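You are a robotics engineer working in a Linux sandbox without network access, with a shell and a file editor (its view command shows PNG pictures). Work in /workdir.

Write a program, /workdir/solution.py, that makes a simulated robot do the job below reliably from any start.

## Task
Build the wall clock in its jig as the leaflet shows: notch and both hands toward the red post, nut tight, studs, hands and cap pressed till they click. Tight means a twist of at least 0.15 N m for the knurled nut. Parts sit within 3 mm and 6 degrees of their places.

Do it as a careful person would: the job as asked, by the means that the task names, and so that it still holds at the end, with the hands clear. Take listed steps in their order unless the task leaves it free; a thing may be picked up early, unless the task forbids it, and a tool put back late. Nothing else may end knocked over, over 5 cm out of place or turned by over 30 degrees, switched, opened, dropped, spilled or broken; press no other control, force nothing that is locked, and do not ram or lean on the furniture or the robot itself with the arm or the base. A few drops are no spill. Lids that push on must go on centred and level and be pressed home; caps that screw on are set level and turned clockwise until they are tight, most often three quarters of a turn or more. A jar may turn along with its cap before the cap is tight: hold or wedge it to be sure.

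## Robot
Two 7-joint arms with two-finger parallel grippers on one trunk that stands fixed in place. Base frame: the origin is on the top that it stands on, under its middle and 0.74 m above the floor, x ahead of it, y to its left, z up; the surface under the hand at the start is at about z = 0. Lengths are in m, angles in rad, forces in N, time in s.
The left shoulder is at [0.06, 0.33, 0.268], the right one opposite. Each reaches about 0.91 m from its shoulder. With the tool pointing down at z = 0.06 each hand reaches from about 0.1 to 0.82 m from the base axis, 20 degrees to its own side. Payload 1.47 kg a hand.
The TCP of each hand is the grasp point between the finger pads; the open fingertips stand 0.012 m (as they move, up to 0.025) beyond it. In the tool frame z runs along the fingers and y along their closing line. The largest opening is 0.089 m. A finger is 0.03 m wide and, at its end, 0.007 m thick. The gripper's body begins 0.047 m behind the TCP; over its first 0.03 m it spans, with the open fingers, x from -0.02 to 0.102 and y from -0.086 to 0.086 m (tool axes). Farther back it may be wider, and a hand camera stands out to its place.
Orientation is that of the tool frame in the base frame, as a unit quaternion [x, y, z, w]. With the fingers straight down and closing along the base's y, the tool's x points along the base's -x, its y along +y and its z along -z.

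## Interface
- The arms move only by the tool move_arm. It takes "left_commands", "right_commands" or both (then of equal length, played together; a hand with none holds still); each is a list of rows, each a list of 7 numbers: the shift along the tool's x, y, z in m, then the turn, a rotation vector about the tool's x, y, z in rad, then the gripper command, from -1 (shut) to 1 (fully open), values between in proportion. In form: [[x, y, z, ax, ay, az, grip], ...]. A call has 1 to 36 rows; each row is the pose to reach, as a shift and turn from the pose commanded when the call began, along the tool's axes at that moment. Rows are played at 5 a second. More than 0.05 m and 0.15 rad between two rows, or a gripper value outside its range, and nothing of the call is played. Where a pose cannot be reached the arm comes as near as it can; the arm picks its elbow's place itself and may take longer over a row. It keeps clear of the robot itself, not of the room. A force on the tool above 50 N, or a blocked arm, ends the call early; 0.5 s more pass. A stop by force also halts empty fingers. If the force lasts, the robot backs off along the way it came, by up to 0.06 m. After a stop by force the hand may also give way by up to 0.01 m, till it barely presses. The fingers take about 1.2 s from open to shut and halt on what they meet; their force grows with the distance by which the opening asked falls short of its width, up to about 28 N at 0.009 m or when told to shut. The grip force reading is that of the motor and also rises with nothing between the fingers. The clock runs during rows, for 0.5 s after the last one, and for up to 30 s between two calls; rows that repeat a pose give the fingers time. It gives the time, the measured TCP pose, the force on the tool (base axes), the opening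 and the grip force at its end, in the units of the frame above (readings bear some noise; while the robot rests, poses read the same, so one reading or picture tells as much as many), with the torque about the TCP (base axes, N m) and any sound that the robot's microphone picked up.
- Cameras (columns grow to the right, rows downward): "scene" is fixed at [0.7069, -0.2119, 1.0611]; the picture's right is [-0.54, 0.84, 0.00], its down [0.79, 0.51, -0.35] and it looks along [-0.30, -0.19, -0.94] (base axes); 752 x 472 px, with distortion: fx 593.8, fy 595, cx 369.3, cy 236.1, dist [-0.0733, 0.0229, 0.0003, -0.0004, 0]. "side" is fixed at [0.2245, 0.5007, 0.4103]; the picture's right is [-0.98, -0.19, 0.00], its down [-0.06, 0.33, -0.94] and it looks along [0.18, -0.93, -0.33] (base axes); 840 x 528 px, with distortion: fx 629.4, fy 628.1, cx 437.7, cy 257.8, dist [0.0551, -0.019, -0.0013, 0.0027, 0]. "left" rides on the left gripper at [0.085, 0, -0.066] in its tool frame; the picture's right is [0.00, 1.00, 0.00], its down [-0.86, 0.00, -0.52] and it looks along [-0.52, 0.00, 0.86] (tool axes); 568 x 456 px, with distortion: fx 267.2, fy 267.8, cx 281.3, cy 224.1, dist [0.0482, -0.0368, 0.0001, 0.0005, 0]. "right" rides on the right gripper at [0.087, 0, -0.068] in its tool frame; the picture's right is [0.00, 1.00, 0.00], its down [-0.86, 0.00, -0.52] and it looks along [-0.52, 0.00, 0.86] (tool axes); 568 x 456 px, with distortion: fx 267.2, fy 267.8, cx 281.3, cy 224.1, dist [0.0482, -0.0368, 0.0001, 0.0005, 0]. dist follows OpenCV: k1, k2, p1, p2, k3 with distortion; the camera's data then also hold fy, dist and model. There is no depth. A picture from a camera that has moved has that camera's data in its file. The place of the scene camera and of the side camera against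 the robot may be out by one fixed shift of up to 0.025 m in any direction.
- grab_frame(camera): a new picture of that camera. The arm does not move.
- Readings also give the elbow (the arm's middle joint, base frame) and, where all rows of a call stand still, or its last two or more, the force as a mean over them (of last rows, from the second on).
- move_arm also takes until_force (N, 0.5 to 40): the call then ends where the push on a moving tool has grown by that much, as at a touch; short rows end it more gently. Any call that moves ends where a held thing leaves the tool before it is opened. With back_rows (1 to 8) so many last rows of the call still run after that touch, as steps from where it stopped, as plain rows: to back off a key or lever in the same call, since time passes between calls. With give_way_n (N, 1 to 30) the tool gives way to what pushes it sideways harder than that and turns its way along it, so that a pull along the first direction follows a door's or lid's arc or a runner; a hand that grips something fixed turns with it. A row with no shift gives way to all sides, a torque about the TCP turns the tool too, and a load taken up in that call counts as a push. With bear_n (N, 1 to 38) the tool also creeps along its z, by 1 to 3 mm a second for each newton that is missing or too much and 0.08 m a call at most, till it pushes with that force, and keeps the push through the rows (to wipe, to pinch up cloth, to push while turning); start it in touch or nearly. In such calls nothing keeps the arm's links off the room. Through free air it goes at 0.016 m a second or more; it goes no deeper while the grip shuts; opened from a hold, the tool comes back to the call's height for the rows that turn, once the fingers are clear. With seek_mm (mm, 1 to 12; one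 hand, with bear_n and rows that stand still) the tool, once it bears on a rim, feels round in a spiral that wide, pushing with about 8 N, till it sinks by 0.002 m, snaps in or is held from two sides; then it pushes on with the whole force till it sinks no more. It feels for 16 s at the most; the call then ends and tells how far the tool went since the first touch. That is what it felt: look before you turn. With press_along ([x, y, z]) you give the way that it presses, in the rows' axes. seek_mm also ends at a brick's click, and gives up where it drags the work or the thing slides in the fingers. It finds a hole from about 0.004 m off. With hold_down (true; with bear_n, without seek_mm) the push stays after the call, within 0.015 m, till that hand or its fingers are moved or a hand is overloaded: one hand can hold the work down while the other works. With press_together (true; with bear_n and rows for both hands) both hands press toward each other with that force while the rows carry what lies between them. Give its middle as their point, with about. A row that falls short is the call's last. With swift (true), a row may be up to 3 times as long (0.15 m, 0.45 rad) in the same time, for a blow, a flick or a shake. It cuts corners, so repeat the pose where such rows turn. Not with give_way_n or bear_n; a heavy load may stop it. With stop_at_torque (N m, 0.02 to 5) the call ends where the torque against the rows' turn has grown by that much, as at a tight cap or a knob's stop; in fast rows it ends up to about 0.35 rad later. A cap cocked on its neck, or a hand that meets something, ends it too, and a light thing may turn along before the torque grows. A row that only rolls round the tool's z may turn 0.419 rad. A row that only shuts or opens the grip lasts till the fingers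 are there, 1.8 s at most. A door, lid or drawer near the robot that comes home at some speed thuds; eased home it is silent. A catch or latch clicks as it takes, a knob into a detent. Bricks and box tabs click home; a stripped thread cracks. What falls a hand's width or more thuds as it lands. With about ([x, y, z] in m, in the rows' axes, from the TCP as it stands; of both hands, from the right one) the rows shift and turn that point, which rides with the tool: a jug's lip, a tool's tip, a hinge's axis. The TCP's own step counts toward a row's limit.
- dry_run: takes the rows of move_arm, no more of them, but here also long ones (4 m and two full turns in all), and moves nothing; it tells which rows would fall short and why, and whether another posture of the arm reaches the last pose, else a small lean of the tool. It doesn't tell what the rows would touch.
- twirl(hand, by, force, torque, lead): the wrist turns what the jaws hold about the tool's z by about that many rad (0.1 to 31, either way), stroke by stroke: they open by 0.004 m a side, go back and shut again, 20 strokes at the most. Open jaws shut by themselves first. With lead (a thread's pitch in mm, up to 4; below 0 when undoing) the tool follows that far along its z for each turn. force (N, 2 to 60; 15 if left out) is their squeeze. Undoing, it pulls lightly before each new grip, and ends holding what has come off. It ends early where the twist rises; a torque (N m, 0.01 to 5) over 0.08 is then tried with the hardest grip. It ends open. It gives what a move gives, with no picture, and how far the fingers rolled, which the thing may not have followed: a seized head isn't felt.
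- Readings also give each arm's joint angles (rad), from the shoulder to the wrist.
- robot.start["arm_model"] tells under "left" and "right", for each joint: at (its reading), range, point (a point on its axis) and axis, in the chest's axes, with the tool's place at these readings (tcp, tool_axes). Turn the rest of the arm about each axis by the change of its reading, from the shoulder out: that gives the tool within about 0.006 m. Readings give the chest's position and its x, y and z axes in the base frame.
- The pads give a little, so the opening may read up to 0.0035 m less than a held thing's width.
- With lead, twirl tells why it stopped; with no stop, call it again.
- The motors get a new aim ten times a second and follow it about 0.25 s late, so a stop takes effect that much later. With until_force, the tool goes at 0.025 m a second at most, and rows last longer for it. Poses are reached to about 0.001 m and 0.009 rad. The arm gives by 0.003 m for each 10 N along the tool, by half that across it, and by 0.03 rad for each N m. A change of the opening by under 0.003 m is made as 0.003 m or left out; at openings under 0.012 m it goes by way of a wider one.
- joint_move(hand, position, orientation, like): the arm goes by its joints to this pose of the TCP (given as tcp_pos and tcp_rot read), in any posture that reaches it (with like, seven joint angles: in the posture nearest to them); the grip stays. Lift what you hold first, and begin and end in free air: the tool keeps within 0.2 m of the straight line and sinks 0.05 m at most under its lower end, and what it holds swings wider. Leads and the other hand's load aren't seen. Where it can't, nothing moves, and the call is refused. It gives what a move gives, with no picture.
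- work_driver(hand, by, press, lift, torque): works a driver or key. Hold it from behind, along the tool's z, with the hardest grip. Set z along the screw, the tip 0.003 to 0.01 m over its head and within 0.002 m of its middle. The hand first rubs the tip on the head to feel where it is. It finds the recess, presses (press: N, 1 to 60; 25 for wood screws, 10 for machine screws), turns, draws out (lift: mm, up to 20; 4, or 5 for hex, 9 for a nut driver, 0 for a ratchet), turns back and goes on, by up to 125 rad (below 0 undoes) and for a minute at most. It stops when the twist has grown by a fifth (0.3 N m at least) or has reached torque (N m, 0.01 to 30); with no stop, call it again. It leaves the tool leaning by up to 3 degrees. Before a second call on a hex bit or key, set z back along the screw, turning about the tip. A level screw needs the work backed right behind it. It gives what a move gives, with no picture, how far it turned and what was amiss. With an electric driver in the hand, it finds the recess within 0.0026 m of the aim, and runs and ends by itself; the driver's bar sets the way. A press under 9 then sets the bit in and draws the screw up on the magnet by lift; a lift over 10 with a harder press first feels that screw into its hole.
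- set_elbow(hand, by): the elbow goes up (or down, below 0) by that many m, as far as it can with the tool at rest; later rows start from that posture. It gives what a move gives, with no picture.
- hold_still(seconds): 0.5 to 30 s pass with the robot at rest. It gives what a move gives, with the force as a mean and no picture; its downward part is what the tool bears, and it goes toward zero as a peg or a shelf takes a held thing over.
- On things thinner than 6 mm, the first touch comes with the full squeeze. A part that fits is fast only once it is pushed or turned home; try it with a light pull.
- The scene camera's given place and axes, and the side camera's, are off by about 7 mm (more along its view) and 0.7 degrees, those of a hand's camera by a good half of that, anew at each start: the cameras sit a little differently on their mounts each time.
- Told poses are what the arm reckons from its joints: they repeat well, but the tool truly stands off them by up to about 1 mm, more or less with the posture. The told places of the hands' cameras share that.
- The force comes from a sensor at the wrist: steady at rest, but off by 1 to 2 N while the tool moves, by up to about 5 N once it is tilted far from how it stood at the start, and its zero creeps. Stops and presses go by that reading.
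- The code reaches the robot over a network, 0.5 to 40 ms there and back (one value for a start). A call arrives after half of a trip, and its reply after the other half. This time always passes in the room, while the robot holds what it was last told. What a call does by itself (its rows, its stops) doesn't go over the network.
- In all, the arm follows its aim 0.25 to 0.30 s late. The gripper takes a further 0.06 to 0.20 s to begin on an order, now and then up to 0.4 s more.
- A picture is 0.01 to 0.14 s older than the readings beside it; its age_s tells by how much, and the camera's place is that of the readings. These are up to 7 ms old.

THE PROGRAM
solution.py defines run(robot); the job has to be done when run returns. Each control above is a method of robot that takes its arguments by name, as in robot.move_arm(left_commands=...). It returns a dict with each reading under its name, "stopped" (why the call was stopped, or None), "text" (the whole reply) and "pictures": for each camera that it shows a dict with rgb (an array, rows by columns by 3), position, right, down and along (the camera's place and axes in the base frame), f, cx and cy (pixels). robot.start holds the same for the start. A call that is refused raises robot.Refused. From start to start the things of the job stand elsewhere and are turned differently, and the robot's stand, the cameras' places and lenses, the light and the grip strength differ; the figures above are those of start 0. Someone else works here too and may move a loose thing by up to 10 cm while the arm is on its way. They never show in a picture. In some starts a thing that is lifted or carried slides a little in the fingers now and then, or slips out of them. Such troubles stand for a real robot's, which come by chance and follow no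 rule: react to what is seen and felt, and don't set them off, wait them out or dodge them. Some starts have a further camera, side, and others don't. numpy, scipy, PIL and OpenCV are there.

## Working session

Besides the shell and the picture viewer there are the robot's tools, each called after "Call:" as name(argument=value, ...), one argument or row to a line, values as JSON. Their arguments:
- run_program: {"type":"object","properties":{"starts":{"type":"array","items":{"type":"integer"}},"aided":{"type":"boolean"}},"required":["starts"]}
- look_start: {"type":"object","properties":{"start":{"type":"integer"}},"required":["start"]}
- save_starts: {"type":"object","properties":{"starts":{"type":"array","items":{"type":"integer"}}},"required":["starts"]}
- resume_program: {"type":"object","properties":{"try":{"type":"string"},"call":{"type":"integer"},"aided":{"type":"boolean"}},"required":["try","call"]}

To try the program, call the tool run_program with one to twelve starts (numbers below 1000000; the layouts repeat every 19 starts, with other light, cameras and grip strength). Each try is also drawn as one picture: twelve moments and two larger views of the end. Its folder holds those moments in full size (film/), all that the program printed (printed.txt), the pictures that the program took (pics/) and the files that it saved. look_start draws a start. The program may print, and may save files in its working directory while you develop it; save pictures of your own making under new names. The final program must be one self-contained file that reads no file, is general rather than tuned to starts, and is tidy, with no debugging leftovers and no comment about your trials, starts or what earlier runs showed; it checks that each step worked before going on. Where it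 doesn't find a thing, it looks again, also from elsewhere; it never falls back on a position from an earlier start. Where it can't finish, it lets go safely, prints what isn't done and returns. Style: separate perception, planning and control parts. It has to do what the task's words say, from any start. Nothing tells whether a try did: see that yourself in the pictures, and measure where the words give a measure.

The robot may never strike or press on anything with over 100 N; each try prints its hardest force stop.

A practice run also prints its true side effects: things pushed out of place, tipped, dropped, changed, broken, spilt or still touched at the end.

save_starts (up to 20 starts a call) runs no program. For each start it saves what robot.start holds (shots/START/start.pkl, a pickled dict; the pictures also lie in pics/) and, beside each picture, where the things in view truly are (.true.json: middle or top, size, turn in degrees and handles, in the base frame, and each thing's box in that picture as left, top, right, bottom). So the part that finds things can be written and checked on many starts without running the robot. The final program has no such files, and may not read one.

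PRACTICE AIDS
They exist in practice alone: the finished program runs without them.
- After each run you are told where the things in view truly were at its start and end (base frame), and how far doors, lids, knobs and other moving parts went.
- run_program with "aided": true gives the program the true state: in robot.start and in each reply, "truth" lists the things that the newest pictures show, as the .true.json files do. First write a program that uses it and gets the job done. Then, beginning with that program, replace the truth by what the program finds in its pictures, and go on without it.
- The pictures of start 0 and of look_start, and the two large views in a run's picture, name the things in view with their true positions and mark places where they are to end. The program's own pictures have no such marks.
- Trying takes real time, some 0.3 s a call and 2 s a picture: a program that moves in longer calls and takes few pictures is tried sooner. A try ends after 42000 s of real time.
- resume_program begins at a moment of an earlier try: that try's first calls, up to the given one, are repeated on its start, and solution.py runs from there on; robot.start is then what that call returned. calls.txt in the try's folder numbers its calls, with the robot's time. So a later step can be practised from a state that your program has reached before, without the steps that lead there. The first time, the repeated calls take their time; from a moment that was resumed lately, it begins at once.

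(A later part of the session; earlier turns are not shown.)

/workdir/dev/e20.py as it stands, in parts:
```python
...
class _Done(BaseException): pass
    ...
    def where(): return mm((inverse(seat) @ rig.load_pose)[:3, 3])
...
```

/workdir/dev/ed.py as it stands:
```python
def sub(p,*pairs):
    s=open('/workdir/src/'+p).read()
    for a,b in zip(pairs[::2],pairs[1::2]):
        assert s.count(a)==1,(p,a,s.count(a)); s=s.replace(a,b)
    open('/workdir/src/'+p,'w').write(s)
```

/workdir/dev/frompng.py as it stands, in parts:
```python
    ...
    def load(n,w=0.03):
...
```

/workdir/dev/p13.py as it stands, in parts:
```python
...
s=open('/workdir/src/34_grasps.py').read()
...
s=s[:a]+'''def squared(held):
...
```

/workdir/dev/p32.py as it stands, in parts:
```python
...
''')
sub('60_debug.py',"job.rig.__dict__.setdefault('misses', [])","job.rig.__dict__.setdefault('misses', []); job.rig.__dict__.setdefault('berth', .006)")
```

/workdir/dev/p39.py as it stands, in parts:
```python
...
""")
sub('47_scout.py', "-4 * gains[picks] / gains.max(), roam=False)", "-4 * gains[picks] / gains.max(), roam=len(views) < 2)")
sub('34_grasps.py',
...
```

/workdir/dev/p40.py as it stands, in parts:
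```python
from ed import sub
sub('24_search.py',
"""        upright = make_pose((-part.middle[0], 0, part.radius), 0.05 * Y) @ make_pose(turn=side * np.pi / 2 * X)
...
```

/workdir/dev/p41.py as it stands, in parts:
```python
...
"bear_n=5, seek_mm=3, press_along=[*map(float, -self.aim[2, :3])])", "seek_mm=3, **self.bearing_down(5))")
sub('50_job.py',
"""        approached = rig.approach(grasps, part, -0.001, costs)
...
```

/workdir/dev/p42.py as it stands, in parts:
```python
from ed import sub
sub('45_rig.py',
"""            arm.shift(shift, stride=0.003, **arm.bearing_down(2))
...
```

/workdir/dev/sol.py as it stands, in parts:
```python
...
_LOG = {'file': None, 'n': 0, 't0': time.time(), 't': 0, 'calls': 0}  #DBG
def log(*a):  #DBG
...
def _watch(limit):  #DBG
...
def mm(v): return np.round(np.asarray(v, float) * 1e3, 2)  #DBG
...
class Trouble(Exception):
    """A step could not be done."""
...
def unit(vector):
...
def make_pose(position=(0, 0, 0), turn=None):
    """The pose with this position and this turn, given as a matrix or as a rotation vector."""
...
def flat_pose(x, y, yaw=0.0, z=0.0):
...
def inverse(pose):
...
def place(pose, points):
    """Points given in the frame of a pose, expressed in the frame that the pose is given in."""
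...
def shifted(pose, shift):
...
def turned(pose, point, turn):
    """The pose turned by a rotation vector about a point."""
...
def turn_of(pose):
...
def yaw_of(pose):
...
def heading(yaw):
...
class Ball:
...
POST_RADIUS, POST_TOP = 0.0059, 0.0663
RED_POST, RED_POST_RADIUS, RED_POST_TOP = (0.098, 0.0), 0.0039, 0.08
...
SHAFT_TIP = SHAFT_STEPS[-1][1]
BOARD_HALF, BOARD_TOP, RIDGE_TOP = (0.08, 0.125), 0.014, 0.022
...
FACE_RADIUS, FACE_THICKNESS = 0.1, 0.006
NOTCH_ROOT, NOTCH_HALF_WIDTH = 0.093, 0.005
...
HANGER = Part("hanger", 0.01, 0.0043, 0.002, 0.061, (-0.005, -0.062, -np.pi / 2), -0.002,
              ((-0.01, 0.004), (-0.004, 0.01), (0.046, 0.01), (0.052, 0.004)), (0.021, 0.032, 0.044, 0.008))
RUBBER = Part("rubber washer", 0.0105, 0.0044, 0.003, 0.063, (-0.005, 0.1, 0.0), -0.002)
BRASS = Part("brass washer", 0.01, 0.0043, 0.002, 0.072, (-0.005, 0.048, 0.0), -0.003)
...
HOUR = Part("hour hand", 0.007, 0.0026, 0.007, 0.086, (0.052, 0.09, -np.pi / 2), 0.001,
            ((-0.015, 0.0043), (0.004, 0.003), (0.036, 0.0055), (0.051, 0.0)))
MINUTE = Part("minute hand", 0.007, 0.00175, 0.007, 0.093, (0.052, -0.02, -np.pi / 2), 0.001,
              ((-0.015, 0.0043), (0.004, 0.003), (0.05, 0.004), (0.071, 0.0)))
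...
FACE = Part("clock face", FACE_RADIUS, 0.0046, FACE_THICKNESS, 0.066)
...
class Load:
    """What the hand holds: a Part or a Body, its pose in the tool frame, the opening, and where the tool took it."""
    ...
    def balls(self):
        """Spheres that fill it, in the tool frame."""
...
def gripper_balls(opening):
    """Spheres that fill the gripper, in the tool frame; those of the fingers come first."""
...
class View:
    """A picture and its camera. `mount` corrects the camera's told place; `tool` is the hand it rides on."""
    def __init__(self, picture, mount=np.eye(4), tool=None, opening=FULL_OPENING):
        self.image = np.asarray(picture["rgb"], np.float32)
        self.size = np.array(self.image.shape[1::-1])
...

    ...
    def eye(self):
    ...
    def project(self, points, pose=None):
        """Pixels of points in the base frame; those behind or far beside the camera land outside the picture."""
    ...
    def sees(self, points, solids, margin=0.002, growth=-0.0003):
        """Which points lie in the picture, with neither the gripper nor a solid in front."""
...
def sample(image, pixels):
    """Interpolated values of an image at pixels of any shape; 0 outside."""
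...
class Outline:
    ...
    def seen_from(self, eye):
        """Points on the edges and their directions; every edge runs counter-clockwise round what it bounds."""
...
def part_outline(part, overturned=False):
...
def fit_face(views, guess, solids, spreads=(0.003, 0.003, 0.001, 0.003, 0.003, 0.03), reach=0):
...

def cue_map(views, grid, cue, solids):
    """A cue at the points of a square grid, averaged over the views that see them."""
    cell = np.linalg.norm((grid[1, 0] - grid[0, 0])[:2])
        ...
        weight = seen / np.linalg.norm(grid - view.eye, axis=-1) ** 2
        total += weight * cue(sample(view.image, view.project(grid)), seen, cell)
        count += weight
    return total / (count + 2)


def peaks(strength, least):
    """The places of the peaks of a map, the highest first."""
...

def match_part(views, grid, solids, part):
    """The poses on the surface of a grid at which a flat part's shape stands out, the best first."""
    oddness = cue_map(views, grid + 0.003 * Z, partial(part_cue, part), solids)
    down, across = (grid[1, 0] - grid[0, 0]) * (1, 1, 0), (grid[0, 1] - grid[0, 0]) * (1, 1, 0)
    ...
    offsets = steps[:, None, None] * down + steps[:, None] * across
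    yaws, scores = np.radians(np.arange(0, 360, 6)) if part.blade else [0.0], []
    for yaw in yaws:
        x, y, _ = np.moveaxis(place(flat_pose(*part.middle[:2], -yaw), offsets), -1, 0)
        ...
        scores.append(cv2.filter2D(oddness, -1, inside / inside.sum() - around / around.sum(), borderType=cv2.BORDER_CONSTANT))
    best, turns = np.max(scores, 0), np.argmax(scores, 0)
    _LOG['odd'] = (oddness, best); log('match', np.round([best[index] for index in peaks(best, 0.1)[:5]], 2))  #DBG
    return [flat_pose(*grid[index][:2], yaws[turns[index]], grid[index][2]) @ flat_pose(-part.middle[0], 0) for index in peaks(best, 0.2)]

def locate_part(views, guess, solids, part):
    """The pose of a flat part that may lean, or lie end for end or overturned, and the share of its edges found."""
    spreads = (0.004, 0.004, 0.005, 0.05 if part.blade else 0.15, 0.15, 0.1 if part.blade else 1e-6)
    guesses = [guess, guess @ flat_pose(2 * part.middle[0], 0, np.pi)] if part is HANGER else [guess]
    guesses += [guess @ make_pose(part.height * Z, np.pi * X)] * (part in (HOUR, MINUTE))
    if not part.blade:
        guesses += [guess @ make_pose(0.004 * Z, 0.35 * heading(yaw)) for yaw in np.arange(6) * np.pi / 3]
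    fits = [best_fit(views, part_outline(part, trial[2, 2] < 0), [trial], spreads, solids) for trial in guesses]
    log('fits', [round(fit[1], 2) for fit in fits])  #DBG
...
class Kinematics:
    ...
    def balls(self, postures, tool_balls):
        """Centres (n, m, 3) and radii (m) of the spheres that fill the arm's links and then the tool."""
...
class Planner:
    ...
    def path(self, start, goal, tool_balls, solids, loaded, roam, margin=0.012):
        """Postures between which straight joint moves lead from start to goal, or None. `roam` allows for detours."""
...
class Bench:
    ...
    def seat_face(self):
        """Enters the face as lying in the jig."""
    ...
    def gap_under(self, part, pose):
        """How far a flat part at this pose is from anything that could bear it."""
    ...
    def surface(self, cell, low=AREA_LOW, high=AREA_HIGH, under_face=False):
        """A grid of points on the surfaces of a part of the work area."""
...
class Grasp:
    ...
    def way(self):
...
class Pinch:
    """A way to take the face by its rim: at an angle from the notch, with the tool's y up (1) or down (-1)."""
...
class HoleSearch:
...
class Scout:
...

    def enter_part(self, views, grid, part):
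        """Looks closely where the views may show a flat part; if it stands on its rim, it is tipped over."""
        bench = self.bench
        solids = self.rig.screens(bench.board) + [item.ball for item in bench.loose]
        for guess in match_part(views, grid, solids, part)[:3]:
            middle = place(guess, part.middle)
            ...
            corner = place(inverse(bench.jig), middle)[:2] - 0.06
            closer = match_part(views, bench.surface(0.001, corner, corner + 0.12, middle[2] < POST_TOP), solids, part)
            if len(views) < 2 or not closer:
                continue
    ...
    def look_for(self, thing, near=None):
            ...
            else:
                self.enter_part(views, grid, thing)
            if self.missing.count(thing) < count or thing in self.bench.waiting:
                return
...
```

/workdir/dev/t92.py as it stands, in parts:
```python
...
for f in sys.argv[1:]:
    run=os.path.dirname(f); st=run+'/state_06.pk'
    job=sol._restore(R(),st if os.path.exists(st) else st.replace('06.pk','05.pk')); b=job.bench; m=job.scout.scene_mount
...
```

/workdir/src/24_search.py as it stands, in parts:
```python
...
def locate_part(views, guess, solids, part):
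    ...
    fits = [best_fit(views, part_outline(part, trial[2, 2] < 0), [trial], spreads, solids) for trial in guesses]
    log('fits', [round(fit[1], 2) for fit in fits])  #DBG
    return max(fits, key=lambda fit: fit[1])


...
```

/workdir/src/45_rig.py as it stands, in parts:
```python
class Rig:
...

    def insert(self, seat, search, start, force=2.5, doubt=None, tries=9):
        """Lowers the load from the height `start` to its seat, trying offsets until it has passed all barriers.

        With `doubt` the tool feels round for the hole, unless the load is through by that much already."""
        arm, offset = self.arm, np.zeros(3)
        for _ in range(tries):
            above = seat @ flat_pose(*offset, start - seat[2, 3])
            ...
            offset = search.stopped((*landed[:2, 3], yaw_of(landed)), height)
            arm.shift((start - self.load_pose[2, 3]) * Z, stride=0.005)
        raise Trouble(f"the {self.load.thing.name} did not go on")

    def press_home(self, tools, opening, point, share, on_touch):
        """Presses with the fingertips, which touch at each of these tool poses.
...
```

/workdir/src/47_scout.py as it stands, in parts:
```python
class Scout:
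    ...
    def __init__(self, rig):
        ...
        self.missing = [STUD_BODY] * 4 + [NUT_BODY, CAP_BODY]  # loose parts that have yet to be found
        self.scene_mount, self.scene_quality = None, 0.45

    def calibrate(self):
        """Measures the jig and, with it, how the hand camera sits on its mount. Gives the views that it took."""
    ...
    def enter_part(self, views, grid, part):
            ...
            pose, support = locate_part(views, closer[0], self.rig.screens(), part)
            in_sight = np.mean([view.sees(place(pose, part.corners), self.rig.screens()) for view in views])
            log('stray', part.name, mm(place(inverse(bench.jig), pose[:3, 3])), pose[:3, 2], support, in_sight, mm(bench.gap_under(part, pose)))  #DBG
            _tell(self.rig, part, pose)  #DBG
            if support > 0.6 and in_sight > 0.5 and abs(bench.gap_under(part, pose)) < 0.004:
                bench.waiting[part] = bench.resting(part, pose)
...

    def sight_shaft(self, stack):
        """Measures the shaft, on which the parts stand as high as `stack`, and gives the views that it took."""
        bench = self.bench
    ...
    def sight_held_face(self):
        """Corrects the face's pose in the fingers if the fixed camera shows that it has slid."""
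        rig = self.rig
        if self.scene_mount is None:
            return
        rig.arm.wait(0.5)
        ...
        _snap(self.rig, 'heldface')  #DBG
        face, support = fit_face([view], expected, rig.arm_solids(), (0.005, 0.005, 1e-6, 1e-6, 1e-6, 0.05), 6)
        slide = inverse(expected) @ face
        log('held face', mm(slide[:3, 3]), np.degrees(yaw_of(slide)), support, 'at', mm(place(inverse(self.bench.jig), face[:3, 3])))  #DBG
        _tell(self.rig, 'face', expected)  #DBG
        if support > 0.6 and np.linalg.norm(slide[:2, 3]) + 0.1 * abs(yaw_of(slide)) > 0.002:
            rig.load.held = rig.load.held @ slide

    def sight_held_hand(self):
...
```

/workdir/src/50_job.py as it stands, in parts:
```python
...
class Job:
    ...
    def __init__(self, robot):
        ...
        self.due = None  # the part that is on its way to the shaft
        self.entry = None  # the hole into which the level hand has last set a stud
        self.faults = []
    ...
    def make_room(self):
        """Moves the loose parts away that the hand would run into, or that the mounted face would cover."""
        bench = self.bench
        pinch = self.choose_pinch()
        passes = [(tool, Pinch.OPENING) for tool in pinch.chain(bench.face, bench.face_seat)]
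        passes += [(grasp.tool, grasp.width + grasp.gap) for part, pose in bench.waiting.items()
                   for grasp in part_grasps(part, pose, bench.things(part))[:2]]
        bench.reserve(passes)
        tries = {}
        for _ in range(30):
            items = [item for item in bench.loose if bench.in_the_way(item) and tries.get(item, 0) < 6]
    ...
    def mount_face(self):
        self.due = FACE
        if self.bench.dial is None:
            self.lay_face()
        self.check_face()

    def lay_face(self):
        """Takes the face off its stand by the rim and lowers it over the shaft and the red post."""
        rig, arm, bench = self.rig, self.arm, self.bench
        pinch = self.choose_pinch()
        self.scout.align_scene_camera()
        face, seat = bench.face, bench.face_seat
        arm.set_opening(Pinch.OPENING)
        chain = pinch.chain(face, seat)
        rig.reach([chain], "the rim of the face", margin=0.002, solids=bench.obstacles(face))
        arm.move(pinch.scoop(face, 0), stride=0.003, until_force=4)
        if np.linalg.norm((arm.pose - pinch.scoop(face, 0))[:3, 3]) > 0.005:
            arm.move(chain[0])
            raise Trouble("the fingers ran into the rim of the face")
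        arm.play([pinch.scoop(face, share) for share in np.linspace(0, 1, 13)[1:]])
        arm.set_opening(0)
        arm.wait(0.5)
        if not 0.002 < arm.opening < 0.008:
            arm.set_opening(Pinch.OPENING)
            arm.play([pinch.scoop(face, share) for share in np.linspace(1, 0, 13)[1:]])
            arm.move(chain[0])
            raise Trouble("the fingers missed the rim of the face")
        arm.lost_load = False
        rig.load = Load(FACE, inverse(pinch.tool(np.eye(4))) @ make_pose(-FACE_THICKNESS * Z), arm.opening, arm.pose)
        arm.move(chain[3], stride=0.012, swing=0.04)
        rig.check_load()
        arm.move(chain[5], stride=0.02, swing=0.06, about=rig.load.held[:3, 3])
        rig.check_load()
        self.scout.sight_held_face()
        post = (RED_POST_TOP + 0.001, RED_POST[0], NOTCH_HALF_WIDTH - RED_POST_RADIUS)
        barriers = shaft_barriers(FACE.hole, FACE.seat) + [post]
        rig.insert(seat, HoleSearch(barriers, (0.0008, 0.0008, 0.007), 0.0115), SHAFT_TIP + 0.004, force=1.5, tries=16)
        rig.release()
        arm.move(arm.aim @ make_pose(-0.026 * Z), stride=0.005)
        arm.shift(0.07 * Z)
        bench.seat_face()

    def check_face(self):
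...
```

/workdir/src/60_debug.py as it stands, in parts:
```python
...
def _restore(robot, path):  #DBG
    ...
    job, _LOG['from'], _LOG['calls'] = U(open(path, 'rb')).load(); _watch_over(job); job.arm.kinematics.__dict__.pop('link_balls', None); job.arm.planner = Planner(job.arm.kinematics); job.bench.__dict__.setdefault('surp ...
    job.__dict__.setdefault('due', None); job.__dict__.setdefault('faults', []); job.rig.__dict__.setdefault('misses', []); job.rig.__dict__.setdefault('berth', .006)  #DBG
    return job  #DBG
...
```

```bash
cd /workdir/dev && cat > p43.py <<'EOF'
from ed import sub
sub('24_search.py',
'''def cue_map(views, grid, cue, solids):
''',
'''def outline_cue(part, turns, colours, seen, cell):
    """For each turn of a flat part, how well the edges round a spot run along its outline, give or take two cells."""
    down, across = np.gradient(np.log(colours + 25), axis=(0, 1))
    grain = ((down + 1j * across) ** 2).sum(-1)  # squared, so that it is the same whichever side is the brighter one
    grain *= ndimage.binary_erosion(seen) / (np.abs(grain) + 0.004)
    points, directions = part_outline(part).seen_from(Z)
    points, normals = (points - part.middle) @ (1, 1j, 0) / cell, directions @ (1j, -1, 0)
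    reach, scores = int(np.abs(points).max()) + 1, []
    for turn in np.exp(1j * turns):
        kernel, cells = np.zeros((2 * reach + 1,) * 2, complex), np.round(points * turn) + reach * (1 + 1j)
        np.add.at(kernel, (cells.real.astype(int), cells.imag.astype(int)), (normals * turn) ** 2 / len(points))
        score = cv2.filter2D(grain.real, -1, kernel.real.copy()) + cv2.filter2D(grain.imag, -1, kernel.imag.copy())
        scores.append(cv2.GaussianBlur(cv2.dilate(score, np.ones((5, 5), np.uint8)), (0, 0), 1))
    return np.array(scores)


def cue_map(views, grid, cue, solids):
''',
'''        total += weight * cue(sample(view.image, view.project(grid)), seen, cell)
''',
'''        total = total + weight * cue(sample(view.image, view.project(grid)), seen, cell)
''')
EOF
python3 p43.py; cd ..; python3 dev/build.py lib; cat > dev/t96.py <<'EOF'
import sys, glob, pickle, re, os, time, numpy as np
sys.path.insert(0,'dev')
import sol; from sol import *
sol.log=lambda *a:None
from t94 import V,R
from multiprocessing import Pool
def work(run):
    if not os.path.exists(run+'/state_01.pk'): return None
    job=sol._restore(R(),run+'/state_01.pk'); b=job.bench; n=sol._LOG['calls']
    views=[V(f,job.rig.mount) for f in sorted(glob.glob(run+'/*_survey.pkl')) if int(os.path.basename(f)[:4])<=n]
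    grid=b.surface(.002);  grid[...,2]=np.where(grid[...,2]>.012,RIDGE_TOP-.001,grid[...,2]); out=[]
    for part in (RUBBER,BRASS):
      pose=b.waiting.pop(part); S=job.rig.screens(b.board)+[i.ball for i in b.loose]; b.waiting[part]=pose
      match_part(views,grid,S,part); col=sol._LOG['odd'][1]
      e=cue_map(views,grid+.003*Z,partial(outline_cue,part,np.zeros(1)),S)[0]
      d=np.linalg.norm((grid-place(pose,part.middle))[...,:2],axis=-1)
      for m in (col,e,e+.3*col,e+col):
        v=m[d<.01].max(); out.append((v,sum(m[i]>v and d[i]>.035 for i in peaks(m,.05))))
    return out
if __name__=='__main__':
  with Pool(2) as P: res=np.array([r for r in P.map(work,sorted(glob.glob('runs/05[569]_*')+glob.glob('runs/065*'))) if r])
  for k in range(8): print(np.sort(res[:,k,0]).round(2)[[0,1,2,5,23,-1]], ' '.join(map(str,res[:,k,1].astype(int))))
EOF
time python3 dev/t96.py
```

```text
[0.23 0.28 0.29 0.33 0.47 0.59] 3 2 0 0 1 0 0 0 1 0 0 1 0 0 2 0 3 0 0 2 0 0 0 0 0 2 0 1 0 1 10 0 0 0 0 0 4 0 0 0 0 0 0 0 2 6 0
[0.26 0.36 0.46 0.54 0.63 0.82] 0 0 0 0 0 0 0 0 0 0 0 0 0 0 0 0 0 0 0 0 0 0 0 0 0 0 0 0 0 0 0 0 0 0 0 0 1 0 0 0 0 0 0 0 0 0 0
[0.36 0.45 0.57 0.63 0.77 0.97] 0 0 0 0 0 0 0 0 0 0 0 0 0 0 0 0 0 0 0 0 0 0 0 0 0 0 0 0 0 0 0 0 0 0 0 0 0 0 0 0 0 0 0 0 0 0 0
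[0.6  0.68 0.74 0.88 1.11 1.32] 0 0 0 0 0 0 0 0 0 0 0 0 0 0 0 0 0 0 0 0 0 0 0 0 0 0 0 0 0 0 0 0 0 0 0 0 0 0 0 0 0 0 0 0 0 0 0
[0.21 0.26 0.28 0.41 0.75 0.86] 0 0 0 0 0 0 0 0 0 0 0 0 0 1 0 0 0 0 0 0 0 0 0 0 0 0 0 0 0 0 0 0 0 0 0 0 0 0 0 0 0 0 0 0 0 1 0
[0.21 0.26 0.55 0.6  0.67 0.8 ] 0 0 0 0 0 0 0 0 0 0 0 0 0 0 0 0 0 0 4 0 0 0 0 0 0 0 0 0 0 0 0 0 0 0 0 1 0 0 0 0 0 0 0 0 0 0 0
[0.31 0.37 0.79 0.79 0.86 0.99] 0 0 0 0 0 0 0 0 0 0 0 0 0 0 0 0 0 0 0 0 0 0 0 0 0 0 0 0 0 0 0 0 0 0 0 0 0 0 0 0 0 0 0 0 0 0 0
[0.59 0.62 0.95 1.04 1.37 1.57] 0 0 0 0 0 0 0 0 0 0 0 0 0 0 0 0 0 0 0 0 0 0 0 0 0 0 0 0 0 0 0 0 0 0 0 0 0 0 0 0 0 0 0 0 0 0 0
real	0m53.923s
user	1m37.132s
sys	0m6.478s
```

```bash
cd /workdir/dev && cat > p44.py <<'EOF'
from ed import sub
sub('24_search.py',
'''def match_part(views, grid, solids, part):
    """The poses on the surface of a grid at which a flat part's shape stands out, the best first."""
''',
'''def match_part(views, grid, solids, part, by_outline):
    """The poses on the surface of a grid at which a flat part stands out by colour or by outline, the best first."""
''',
'''    yaws, scores = np.radians(np.arange(0, 360, 6)) if part.blade else [0.0], []
''',
'''    yaws, scores = np.radians(np.arange(0, 360 if part.blade else 6, 6)), []
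''',
'''    best, turns = np.max(scores, 0), np.argmax(scores, 0)
''',
'''    if by_outline:
        cue = partial(outline_cue, part, yaws - np.arctan2(down[1], down[0]))
        scores = 0.4 * np.array(scores) + cue_map(views, grid + 0.003 * Z, cue, solids) - 0.2
    best, turns = np.max(scores, 0), np.argmax(scores, 0)
''',
'''    spreads = (0.004, 0.004, 0.005, 0.05 if part.blade else 0.15, 0.15, 0.1 if part.blade else 1e-6)
    guesses = [guess, guess @ flat_pose(2 * part.middle[0], 0, np.pi)] if part is HANGER else [guess]
    guesses += [guess @ make_pose(part.height * Z, np.pi * X)] * (part in (HOUR, MINUTE))
    if not part.blade:
        guesses += [guess @ make_pose(0.004 * Z, 0.35 * heading(yaw)) for yaw in np.arange(6) * np.pi / 3]
''',
'''    spreads = (0.004, 0.004, 0.005, 0.05 if part in (HOUR, MINUTE) else 0.15, 0.15, 0.1 if part.blade else 1e-6)
    if part in (HOUR, MINUTE):
        guesses = [guess, guess @ make_pose(part.height * Z, np.pi * X)]
    else:
        leans = [turned(make_pose(0.004 * Z), part.middle, 0.35 * heading(yaw)) for yaw in np.arange(6) * np.pi / 3]
        guesses = [guess] + [guess @ lean for lean in leans]
    if part is HANGER:
        guesses += [trial @ flat_pose(2 * part.middle[0], 0, np.pi) for trial in guesses]
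''')
sub('47_scout.py',
'''    def enter_part(self, views, grid, part):
''','''    def enter_part(self, views, grid, part, by_outline):
''',
'''match_part(views, grid, solids, part)[:3]''','''match_part(views, grid, solids, part, by_outline)[:3]''',
'''            closer = match_part(views, bench.surface(0.001, corner, corner + 0.12, middle[2] < POST_TOP), solids, part)
''',
'''            patch = bench.surface(0.0015 if by_outline else 0.001, corner, corner + 0.12, middle[2] < POST_TOP)
            closer = match_part(views, patch, solids, part, by_outline)
''',
'''                self.enter_part(views, grid, thing)
''','''                self.enter_part(views, grid, thing, by_outline=sweep != 1 and thing not in (HOUR, MINUTE))
''')
EOF
python3 p44.py; cd ..; python3 dev/build.py lib; cat > dev/t97.py <<'EOF'
import sys, glob, pickle, re, os, time, numpy as np
sys.path.insert(0,'dev')
import sol; from sol import *
sol.log=lambda *a:None
from t94 import V,R
from multiprocessing import Pool
np.set_printoptions(precision=2,suppress=True)
run='runs/065_start270'; job=sol._restore(R(),run+'/state_03.pk'); b=job.bench; del b.waiting[HANGER]
truth=np.array([.442,.202,.008]); S=job.rig.screens(b.board)+[i.ball for i in b.loose]
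def work(a):
    fs,middle=a; views=[V(f) for f in fs]
    if middle is None: middle=views[0].eye+.17*views[0].pose[:3,2]
    corner=place(inverse(b.jig),middle)[:2]-.06; t=time.time()
    closer=match_part(views,b.surface(.0015,corner,corner+.12),S,HANGER,True)
    if not closer: return None
    pose,sup=locate_part(views,closer[0],job.rig.screens(),HANGER)
    return round(sol._LOG['odd'][1].max(),2),round(sup,2),(place(pose,HANGER.middle)-truth)*1e3,pose[:3,2],round(1e3*b.gap_under(HANGER,pose),1),round(time.time()-t,1)
if __name__=='__main__':
  sv=[f for f in sorted(glob.glob(run+'/*_survey.pkl')) if 170<int(os.path.basename(f)[:4])<240]
  ep=[f for f in sorted(glob.glob(run+'/*_enter_part.pkl')) if int(os.path.basename(f)[:4])<705]
  with Pool(2) as P:
    for r in P.map(work,[(sv[i:i+2],truth) for i in range(len(sv)-1)]): print(r)
    res=P.map(work,[(ep[i:i+2],None) for i in range(0,len(ep)-1,2)])
    print([r and (r[0],r[1],r[4]) for r in res])
EOF
time python3 dev/t97.py | sed 's/np.float64//g; s/np.float32//g'
```

```text
((0.32), 0.79, array([ 0.55, -0.5 ,  2.2 ]), array([ 0.2 , -0.26,  0.94]), (1.3), 0.8)
((0.36), 0.87, array([ 0.47, -0.29,  0.66]), array([ 0.25, -0.3 ,  0.92]), (0.1), 0.8)
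((0.37), 0.88, array([0.22, 0.07, 2.39]), array([ 0.28, -0.25,  0.93]), (1.0), 0.8)
((0.32), 0.79, array([0.26, 0.06, 2.26]), array([ 0.26, -0.25,  0.93]), (1.0), 0.6)
((0.35), 0.98, array([ 0.74, -0.48,  2.71]), array([ 0.21, -0.29,  0.93]), (2.2), 0.6)
((0.28), 0.95, array([ 0.4 , -0.11,  1.38]), array([ 0.28, -0.28,  0.92]), (1.0), 0.7)
((0.36), 0.94, array([ 0.41, -0.77,  0.7 ]), array([ 0.28, -0.28,  0.92]), (0.3), 0.7)
((0.42), 0.97, array([ 0.84, -0.2 ,  2.03]), array([ 0.27, -0.28,  0.92]), (1.7), 0.7)
((0.3), 0.87, array([ 0.78, -0.14,  1.8 ]), array([ 0.29, -0.29,  0.91]), (1.6), 0.7)
((0.23), 0.86, array([ 0.57, -0.83,  0.27]), array([ 0.28, -0.27,  0.92]), (-0.2), 0.7)
((0.27), 0.88, array([ 0.75, -0.13,  1.6 ]), array([ 0.3 , -0.29,  0.91]), (1.3), 0.7)
[None, None, None, None, ((0.21), 1.0, (-10.5)), ((0.25), 0.68, (-6.9)), ((0.29), 0.77, (-29.7)), None, None, None, None, None, ((0.34), 0.58, (0.6)), None, None, None, None, None, None, ((0.33), 0.62, (-13.4)), None, None, None, None, None, None, None]
real	0m9.168s
user	0m17.094s
sys	0m0.266s
```

```bash
cd /workdir && cat > dev/t98.py <<'EOF'
import sys, glob, pickle, re, os, numpy as np
sys.path.insert(0,'dev')
import sol; from sol import *
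sol.log=lambda *a:None
class R: pass
np.set_printoptions(precision=1,suppress=True,linewidth=200)
rows=[]
for f in sorted(glob.glob('runs/05[569]_*/*heldface.pkl')+glob.glob('runs/065*/*heldface.pkl')):
    run=os.path.dirname(f); st=run+'/state_06.pk'
    job=sol._restore(R(),st if os.path.exists(st) else st.replace('06.pk','05.pk')); b=job.bench; m=job.scout.scene_mount
    d=pickle.load(open(f,'rb')); v=View(d['pic'],m); exp=d['tool_']@d['load'][1]@make_pose(FACE_THICKNESS*Z)
    c,r=job.arm.kinematics.balls(d['q'],gripper_balls(d['w'])[-23:]); S=[Ball(*x) for x in zip(c[0],r)]
    row=[int(run[-3:]),np.degrees(np.arcsin(unit(v.eye-exp[:3,3])[2]))]
    for sp in ((.005,.005,1e-6,1e-6,1e-6,.05),(.002,.002,.0015,.01,.01,.05)):
        face,sup=fit_face([v],exp,S,sp,6); s=inverse(exp)@face; row+=[*s[:2,3]*1e3,np.degrees(yaw_of(s))]
    rows.append(row+[s[2,3]*1e3,sup])
rows=np.array(rows); rows=rows[np.argsort(rows[:,1])]
print(rows[np.hypot(rows[:,2],rows[:,3])>1.5])
for lo,hi in ((0,35),(35,55),(55,90)):
    k=(rows[:,1]>lo)&(rows[:,1]<=hi); np.set_printoptions(precision=2); print(k.sum(),rows[k,2:].mean(0),rows[k,2:].std(0))
EOF
python3 dev/t98.py
```

```text
[[265.   15.3  -2.6  -2.8  -0.   -0.2  -0.3   0.5  -0.6   0.8]
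 [235.   16.5  -0.5   1.6   0.3   0.6   0.1  -0.   -0.7   0.8]
 [229.   19.3  -0.4   4.6  -0.5  -0.1   2.7  -0.4  -0.9   0.6]
 [261.   20.1   1.5  -1.   -0.3   0.6   0.3  -0.3   0.5   0.8]
 [242.   31.6  -1.5   1.4  -0.5  -0.9   0.9  -0.6  -0.6   0.6]
 [246.   40.2  -2.4  -0.6   0.3  -1.1   0.8  -0.3  -0.5   0.9]
 [256.   68.8   1.5   1.1  -0.2   2.4  -0.   -0.3  -4.1   1. ]
 [263.   72.    0.7  -1.4  -0.1   0.7  -1.1  -0.1  -1.3   0.9]
 [247.   74.7   0.5   1.6  -0.    1.6   2.2  -0.1  -4.1   1. ]
 [216.   75.8   2.4   0.1   0.1   3.2   0.3   0.2  -3.2   1. ]
 [266.   77.    2.   -0.2  -0.5   3.1   0.2  -0.6  -5.3   1. ]
 [268.   77.7   1.6  -0.5  -0.1   1.4  -0.5  -0.1  -1.    0.9]
 [230.   78.8   1.1   1.    0.3   1.1   1.3   0.3  -0.8   0.9]
 [215.   78.9  -2.2   0.1  -0.3  -1.5  -0.3  -0.4  -4.6   0.8]
 [267.   80.6  -0.2   1.6   0.2  -0.2   1.6   0.2   0.3   0.9]]
11 [-0.43  0.39 -0.16  0.28  0.4  -0.06 -0.24  0.75] [1.03 1.85 0.26 0.65 0.88 0.37 0.45 0.09]
4 [-0.28  0.17  0.11  0.21  0.37 -0.11 -0.55  0.87] [1.24 0.72 0.28 0.95 0.3  0.15 0.27 0.06]
33 [ 0.63  0.11 -0.06  1.38  0.37 -0.08 -2.9   0.94] [0.79 0.79 0.22 0.99 0.86 0.22 2.15 0.05]
```

```bash
cd /workdir/dev && cat > p45.py <<'EOF'
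from ed import sub
sub('24_search.py',
'''    log('fits', [round(fit[1], 2) for fit in fits])  #DBG
    return max(fits, key=lambda fit: fit[1])
''',
'''    in_sight = [np.mean([view.sees(place(pose, part.corners), solids) for view in views]) for pose, _ in fits]
    fits = [(pose, support * min(share / 0.65, 1)) for (pose, support), share in zip(fits, in_sight)]
    log('fits', np.round([fit[1] for fit in fits], 2))  #DBG
    return max(fits, key=lambda fit: fit[1])
''')
sub('47_scout.py',
'''            in_sight = np.mean([view.sees(place(pose, part.corners), self.rig.screens()) for view in views])
''','',
'''support, in_sight, mm(bench.gap_under''','''support, mm(bench.gap_under''',
'''support > 0.6 and in_sight > 0.5 and abs''','''support > 0.6 and abs''',
'''        self.scene_mount, self.scene_quality = None, 0.45
''','''        self.scene_mount, self.scene_quality = None, 0.45
        self.scene_error = None  # x, y and yaw by which the fixed camera sees the held face off its place
''',
'''        """Corrects the face's pose in the fingers if the fixed camera shows that it has slid."""
''','''        """Corrects the face's pose in the fingers if the fixed camera shows that it has slid.

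        Up to 1.3 mm of what the first look shows is put down to the camera itself."""
''',
'''        face, support = fit_face([view], expected, rig.arm_solids(), (0.005, 0.005, 1e-6, 1e-6, 1e-6, 0.05), 6)
        slide = inverse(expected) @ face
        log('held face', mm(slide[:3, 3]), np.degrees(yaw_of(slide)), support, 'at', mm(place(inverse(self.bench.jig), face[:3, 3])))  #DBG
        _tell(self.rig, 'face', expected)  #DBG
        if support > 0.6 and np.linalg.norm(slide[:2, 3]) + 0.1 * abs(yaw_of(slide)) > 0.002:
            rig.load.held = rig.load.held @ slide
''',
'''        droop = np.array((0.0015, 0.01, 0.01)) * (1.001 - unit(view.eye - expected[:3, 3])[2] ** 2)  # shows only from aside
        face, support = fit_face([view], expected, rig.arm_solids(), (0.002, 0.002, *droop, 0.05), 6)
        slide = np.append(place(inverse(expected), face[:3, 3])[:2], yaw_of(inverse(expected) @ face))
        log('held face', mm(slide[:2]), np.degrees(slide[2]), support, 'at', mm(place(inverse(self.bench.jig), face[:3, 3])))  #DBG
        _tell(self.rig, 'face', expected)  #DBG
        if support < 0.6:
            return
        if self.scene_error is None:
            self.scene_error = slide / max(np.linalg.norm(slide * (1, 1, FACE_RADIUS)) / 0.0013, 1)
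        if np.linalg.norm((slide - self.scene_error) * (1, 1, FACE_RADIUS)) > 0.0006 + droop[0]:
            rig.load.held = rig.load.held @ flat_pose(*(slide - self.scene_error))
''')
sub('45_rig.py',
'''    def insert(self, seat, search, start, force=2.5, doubt=None, tries=9):
''','''    def insert(self, seat, search, start, force=2.5, doubt=None, tries=9, on_retry=None):
''',
'''unless the load is through by that much already."""
''','''unless the load is through by that much already.
        `on_retry` is called, if given, whenever the load has been lifted again."""
''',
'''            arm.shift((start - self.load_pose[2, 3]) * Z, stride=0.005)
''','''            arm.shift((start - self.load_pose[2, 3]) * Z, stride=0.005)
            if on_retry:
                on_retry()
''')
sub('50_job.py',
'''        self.entry = None  # the hole''','''        self.pinch = self.stand = None  # how the face was taken, and how it lay then
        self.entry = None  # the hole''',
'''        if self.bench.dial is None:
            self.lay_face()
        self.check_face()

    def lay_face(self):
        """Takes the face off its stand by the rim and lowers it over the shaft and the red post."""
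        rig, arm, bench = self.rig, self.arm, self.bench
        pinch = self.choose_pinch()
        self.scout.align_scene_camera()
        face, seat = bench.face, bench.face_seat
        arm.set_opening(Pinch.OPENING)
        chain = pinch.chain(face, seat)
        rig.reach([chain], "the rim of the face", margin=0.002, solids=bench.obstacles(face))
        arm.move(pinch.scoop(face, 0), stride=0.003, until_force=4)
        if np.linalg.norm((arm.pose - pinch.scoop(face, 0))[:3, 3]) > 0.005:
            arm.move(chain[0])
            raise Trouble("the fingers ran into the rim of the face")
        arm.play([pinch.scoop(face, share) for share in np.linspace(0, 1, 13)[1:]])
        arm.set_opening(0)
        arm.wait(0.5)
        if not 0.002 < arm.opening < 0.008:
            arm.set_opening(Pinch.OPENING)
            arm.play([pinch.scoop(face, share) for share in np.linspace(1, 0, 13)[1:]])
            arm.move(chain[0])
            raise Trouble("the fingers missed the rim of the face")
        arm.lost_load = False
        rig.load = Load(FACE, inverse(pinch.tool(np.eye(4))) @ make_pose(-FACE_THICKNESS * Z), arm.opening, arm.pose)
        arm.move(chain[3], stride=0.012, swing=0.04)
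        rig.check_load()
        arm.move(chain[5], stride=0.02, swing=0.06, about=rig.load.held[:3, 3])
        rig.check_load()
        self.scout.sight_held_face()
        post = (RED_POST_TOP + 0.001, RED_POST[0], NOTCH_HALF_WIDTH - RED_POST_RADIUS)
        barriers = shaft_barriers(FACE.hole, FACE.seat) + [post]
        rig.insert(seat, HoleSearch(barriers, (0.0008, 0.0008, 0.007), 0.0115), SHAFT_TIP + 0.004, force=1.5, tries=16)
        rig.release()
''',
'''        if self.bench.dial is None:
            self.take_face()
        elif self.scout.sees_face_seated():
            return
        else:
            self.retake_face()
        self.lay_face()
        self.check_face()

    def take_face(self):
        """Takes the face off its stand by the rim and brings it over the shaft."""
        rig, arm, bench = self.rig, self.arm, self.bench
        self.pinch, self.stand = self.choose_pinch(), bench.face
        self.scout.align_scene_camera()
        arm.set_opening(Pinch.OPENING)
        chain = self.pinch.chain(bench.face, bench.face_seat)
        rig.reach([chain], "the rim of the face", margin=0.002, solids=bench.obstacles(bench.face))
        self.pinch_rim([self.pinch.scoop(bench.face, share) for share in np.linspace(0, 1, 13)])
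        arm.move(chain[3], stride=0.012, swing=0.04)
        rig.check_load()
        arm.move(chain[5], stride=0.02, swing=0.06, about=rig.load.held[:3, 3])

    def retake_face(self):
        """Lifts a face that has come to rest short of its seat off the shaft again."""
        rig, arm, bench, dial = self.rig, self.arm, self.bench, self.bench.dial
        arm.set_opening(Pinch.OPENING)
        before = self.pinch.tool(dial, depth=-0.012)
        rig.reach([[shifted(before, 0.04 * Z), before, *self.pinch.ending(bench.face_seat)]], "the rim of the face", margin=0.002)
        arm.move(before, until_force=4)
        self.pinch_rim([self.pinch.tool(dial)])
        bench.face, bench.dial = self.stand, None
        arm.move(self.pinch.tool(flat_pose(*dial[:2, 3], yaw_of(dial), Pinch.CARRY)), stride=0.004, about=rig.load.held[:3, 3])

    def pinch_rim(self, way):
        """Brings the open fingers round the rim of the face by way of these poses, and shuts them on it."""
        arm, start = self.arm, self.arm.aim
        arm.move(way[0], stride=0.003, until_force=4)
        if np.linalg.norm((arm.pose - way[0])[:3, 3]) > 0.005:
            arm.move(start)
            raise Trouble("the fingers ran into the rim of the face")
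        arm.play(way)
        arm.set_opening(0)
        arm.wait(0.5)
        if not 0.002 < arm.opening < 0.008:
            arm.set_opening(Pinch.OPENING)
            arm.play(way[::-1])
            arm.move(start)
            raise Trouble("the fingers missed the rim of the face")
        arm.lost_load = False
        held = inverse(self.pinch.tool(make_pose(FACE_THICKNESS * Z)))
        self.rig.load = Load(FACE, held, arm.opening, self.pinch.scoop(self.stand, 1))

    def lay_face(self):
        """Lowers the face in the hand over the shaft and the red post."""
        rig, arm, bench = self.rig, self.arm, self.bench
        rig.check_load()
        self.scout.sight_held_face()
        post = (RED_POST_TOP + 0.001, RED_POST[0], NOTCH_HALF_WIDTH - RED_POST_RADIUS)
        search = HoleSearch(shaft_barriers(FACE.hole, FACE.seat) + [post], (0.0008, 0.0008, 0.007), 0.0115)
        rig.insert(bench.face_seat, search, SHAFT_TIP + 0.004, force=1.5, tries=12, on_retry=self.scout.sight_held_face)
        rig.release()
''',
'''        bench = self.bench
        dial, support = self.scout.measure_dial(self.rig.look_twice(bench.jig[:3, 3] + 0.11 * Z, 0.18, (1.3, 1.1)))
        _tell(self.rig, 'face', dial)  #DBG
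        error = inverse(shifted(bench.face_seat, FACE_THICKNESS * Z)) @ dial
        if support < 0.5 or np.linalg.norm(error[:3, 3]) > 0.0035 or np.linalg.norm(turn_of(error)) > 0.05:
            raise Trouble("the face does not lie on its seat")
        bench.dial = flat_pose(*dial[:2, 3], yaw_of(dial), bench.dial[2, 3])
''',
'''        if not self.scout.sees_face_seated():
            raise Trouble("the face does not lie on its seat")
''')
sub('47_scout.py',
'''    def sight_shaft(self, stack):
''',
'''    def sees_face_seated(self):
        """Measures the face in the jig from two sides, enters it, and tells whether it lies on its seat."""
        bench, seated = self.bench, shifted(self.bench.face_seat, FACE_THICKNESS * Z)
        dial, support = self.measure_dial(self.rig.look_twice(bench.jig[:3, 3] + 0.11 * Z, 0.18, (1.3, 1.1)))
        _tell(self.rig, 'face', dial)  #DBG
        if support < 0.5:
            raise Trouble("the face was not found in the jig")
        error = inverse(seated) @ dial
        fits = np.linalg.norm(error[:3, 3]) < 0.0035 and np.linalg.norm(turn_of(error)) < 0.05
        bench.dial = flat_pose(*dial[:2, 3], yaw_of(dial), seated[2, 3]) if fits else dial
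        return fits

    def sight_shaft(self, stack):
''')
EOF
python3 p45.py; cd ..; sed -n '/def things/,/def level(/p' src/32_bench.py; sed -n '/def postures/,/def path/p' src/30_planning.py; grep -n "^ *30[0-6]" runs/065_start266/calls.txt | cut -c1-80
```

```text
    def things(self, but=None):
        """The things of the job, apart from the loose parts."""
        solids = jig_solids(self.jig) + self.fittings
        solids += [solid for part, pose in self.waiting.items() if part is not but for solid in part_solids(part, pose)]
        if self.board is not None and self.board is not but:
            solids += board_solids(self.board)
        if self.leaflet is not None and self.leaflet is not but:
            solids.append(leaflet_solid(self.leaflet))
        if self.stand is not None:
            solids.append(Column(self.stand, STAND_RADIUS, 0, STAND_TOP + 0.006 * (self.face is None)))
        for face in (self.face, self.dial):
            if face is not None and face is not but:
                solids.append(Column(face[:2, 3], FACE_RADIUS, face[2, 3] - FACE_THICKNESS, face[2, 3]))
        return solids

    def obstacles(self, but=None, spare=0.0):
        """All that the arm has to keep clear of, with this much room to spare at the leaflet."""
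        solids = self.room() + self.things(but) + self.other_arm + self.surprises
        solids += [item.ball for item in self.loose if item is not but]
        if self.leaflet is None:
            solids.append(leaflet_solid(self.jig @ flat_pose(0.12, 0), 0.15))
        elif spare:
            solids.append(leaflet_solid(self.leaflet @ flat_pose(-spare, 0), spare))
        if self.board is None or self.stand is None:
            solids.append(Box.spanning(self.jig, (*self.AREA_LOW, 0), (*self.AREA_HIGH, 0.05)))
        return solids

    def level(self, points, under_face=False):
    def postures(self, chains, tool_balls, solids, near, margin=0.0, travel_cost=0.03):
        """For each chain of poses that the arm is to pass in one sweep: (cost, postures), or (inf, None)."""
        chains = np.array(chains)
        seeds = [self.kinematics.seeds(chain[0]) for chain in chains]
        owner = np.repeat(np.arange(len(chains)), [len(group) for group in seeds])
        postures, cost, found = np.concatenate(seeds), np.zeros(len(owner)), []
        for stage in range(chains.shape[1]):
            before = postures
            postures, good = self.kinematics.solve(chains[owner, stage], before, steps=20 if stage else 45)
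            if stage:
                good &= np.abs(postures - before).max(1) < 1.0
            if good.any():
                good[good] = self.gaps(postures[good], tool_balls, solids).min(1) > margin
            found = [earlier[good] for earlier in found + [postures]]
            owner, postures = owner[good], postures[good]
            cost = np.maximum(cost[good], self.strain(postures))
            if not len(owner):
                return [(np.inf, None)] * len(chains)
        cost += travel_cost * np.abs(found[0] - near).sum(1)
        best = [(np.inf, None)] * len(chains)
        for index in np.argsort(-cost):
            best[owner[index]] = (cost[index], [stage[index] for stage in found])
        return best

    def path(self, start, goal, tool_balls, solids, loaded, roam, margin=0.012):
300:300 460.5 s joint_move
301:301 461.6 s hold_still
302:302 461.6 s grab_frame
303:303 463.6 s joint_move
304:304 464.6 s hold_still
305:305 464.6 s grab_frame
306:306 465.6 s joint_move
```

```bash
cd /workdir/dev && cat > p46.py <<'EOF'
from ed import sub
sub('50_job.py',
'''self.pinch = self.stand = None  # how the face was taken, and how it lay then''','''self.pinch = self.on_stand = None  # how the face was taken, and how it lay then''',
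'''self.pinch, self.stand = self.choose_pinch()''','''self.pinch, self.on_stand = self.choose_pinch()''',
'''bench.face, bench.dial = self.stand, None''','''bench.face, bench.dial = self.on_stand, None''',
'''self.pinch.scoop(self.stand, 1)''','''self.pinch.scoop(self.on_stand, 1)''',
'''        rig.reach([[shifted(before, 0.04 * Z), before, *self.pinch.ending(bench.face_seat)]], "the rim of the face", margin=0.002)
''','''        chain = [shifted(before, 0.04 * Z), before, *self.pinch.ending(bench.face_seat)]
        rig.reach([chain], "the rim of the face", margin=0.002, solids=bench.obstacles(dial))
''')
sub('60_debug.py',"job.__dict__.setdefault('due', None);","job.__dict__.setdefault('due', None); job.scout.__dict__.setdefault('scene_error', None);")
EOF
python3 p46.py; cat > e39.py <<'EOF'
RESUME='/workdir/runs/065_start266/state_05.pk'
def run(robot):
    _watch(3000)
    try:
        job=_restore(robot,RESUME); rig,arm,b=job.rig,job.arm,job.bench
        arm.wait(.5); arm.aim=arm.pose; arm.grip=arm.grip_for(.014); _LOG['calls']=306
        job.pinch=Pinch(np.radians(195),-1); job.on_stand=b.face; b.seat_face()
        _LOG['to']=6
        for s in job.build(): log('NOT DONE',s)
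    except BaseException: log(traceback.format_exc()); print('EXC')
EOF
cd ..; python3 dev/build.py dev/e39.py
```

```text
(no output)
```

Call:
resume_program(
  try="065_start266",
  call=305,
)

```text
start 266: the program ran to its end; ended at 529 s after 53 calls; force stops 0; side effects: none; picture: runs/066_start266/film.png
truly, at the start (base frame, m): steel hanger middle [0.224, -0.14, 0.023], turned 45.0 degrees; rubber washer middle [0.354, -0.269, 0.024], turned 135.0 degrees; poured clock face middle [0.636, -0.592, 0.043], turned 104.0 degrees; brass washer middle [0.317, -0.233, 0.023], turned 135.0 degrees; knurled nut middle [0.146, -0.051, 0.005], turned 89.0 degrees; hour stud middle [0.417, -0.111, 0.006], turned -117.0 degrees; hour stud middle [0.334, -0.421, 0.006], turned 151.0 degrees; hour stud middle [0.52, -0.253, 0.006], turned 13.0 degrees; hour stud middle [0.257, -0.405, 0.006], turned -51.0 degrees; short hour hand middle [0.295, -0.291, 0.026], turned 45.0 degrees; long minute hand middle [0.21, -0.207, 0.026], turned 45.0 degrees; white cap middle [0.196, -0.318, 0.006], turned 131.0 degrees; leaflet middle [0.268, -0.664, 0.133], turned 144.0 degrees; clock movement middle [0.463, -0.428, 0.075], turned 135.0 degrees; parts board middle [0.28, -0.202, 0.011], turned 135.0 degrees
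truly, at the end (base frame, m): steel hanger middle [0.448, -0.443, 0.062], turned 134.0 degrees; rubber washer middle [0.462, -0.427, 0.064], turned 81.0 degrees; poured clock face middle [0.463, -0.429, 0.068], turned 135.0 degrees; brass washer middle [0.463, -0.427, 0.072], turned 105.0 degrees; knurled nut middle [0.146, -0.051, 0.005], turned 89.0 degrees; hour stud middle [0.417, -0.111, 0.006], turned -117.0 degrees; hour stud middle [0.48, -0.217, 0.006], turned 45.0 degrees; hour stud middle [0.52, -0.253, 0.006], turned 13.0 degrees; hour stud middle [0.257, -0.405, 0.006], turned -51.0 degrees; short hour hand middle [0.295, -0.291, 0.026], turned 45.0 degrees; long minute hand middle [0.21, -0.207, 0.026], turned 45.0 degrees; white cap middle [0.196, -0.318, 0.006], turned 131.0 degrees; clock movement middle [0.463, -0.428, 0.075], turned 135.0 degrees; leaflet middle [0.268, -0.664, 0.133], turned 144.0 degrees; drying stand middle [0.636, -0.592, 0.02], turned 104.0 degrees; parts board middle [0.28, -0.202, 0.011], turned 135.0 degrees
```

```bash
cd /workdir && python3 dev/build.py final && python3 dev/lint.py solution.py | grep -v WORD; wc solution.py; cp solution.py dev/final_5.py; python3 dev/build.py && wc solution.py; ls runs | tail -5
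```

```text
  3466  21354 181051 solution.py
  3548  22630 191822 solution.py
065_start267
065_start268
065_start269
065_start270
066_start266
```

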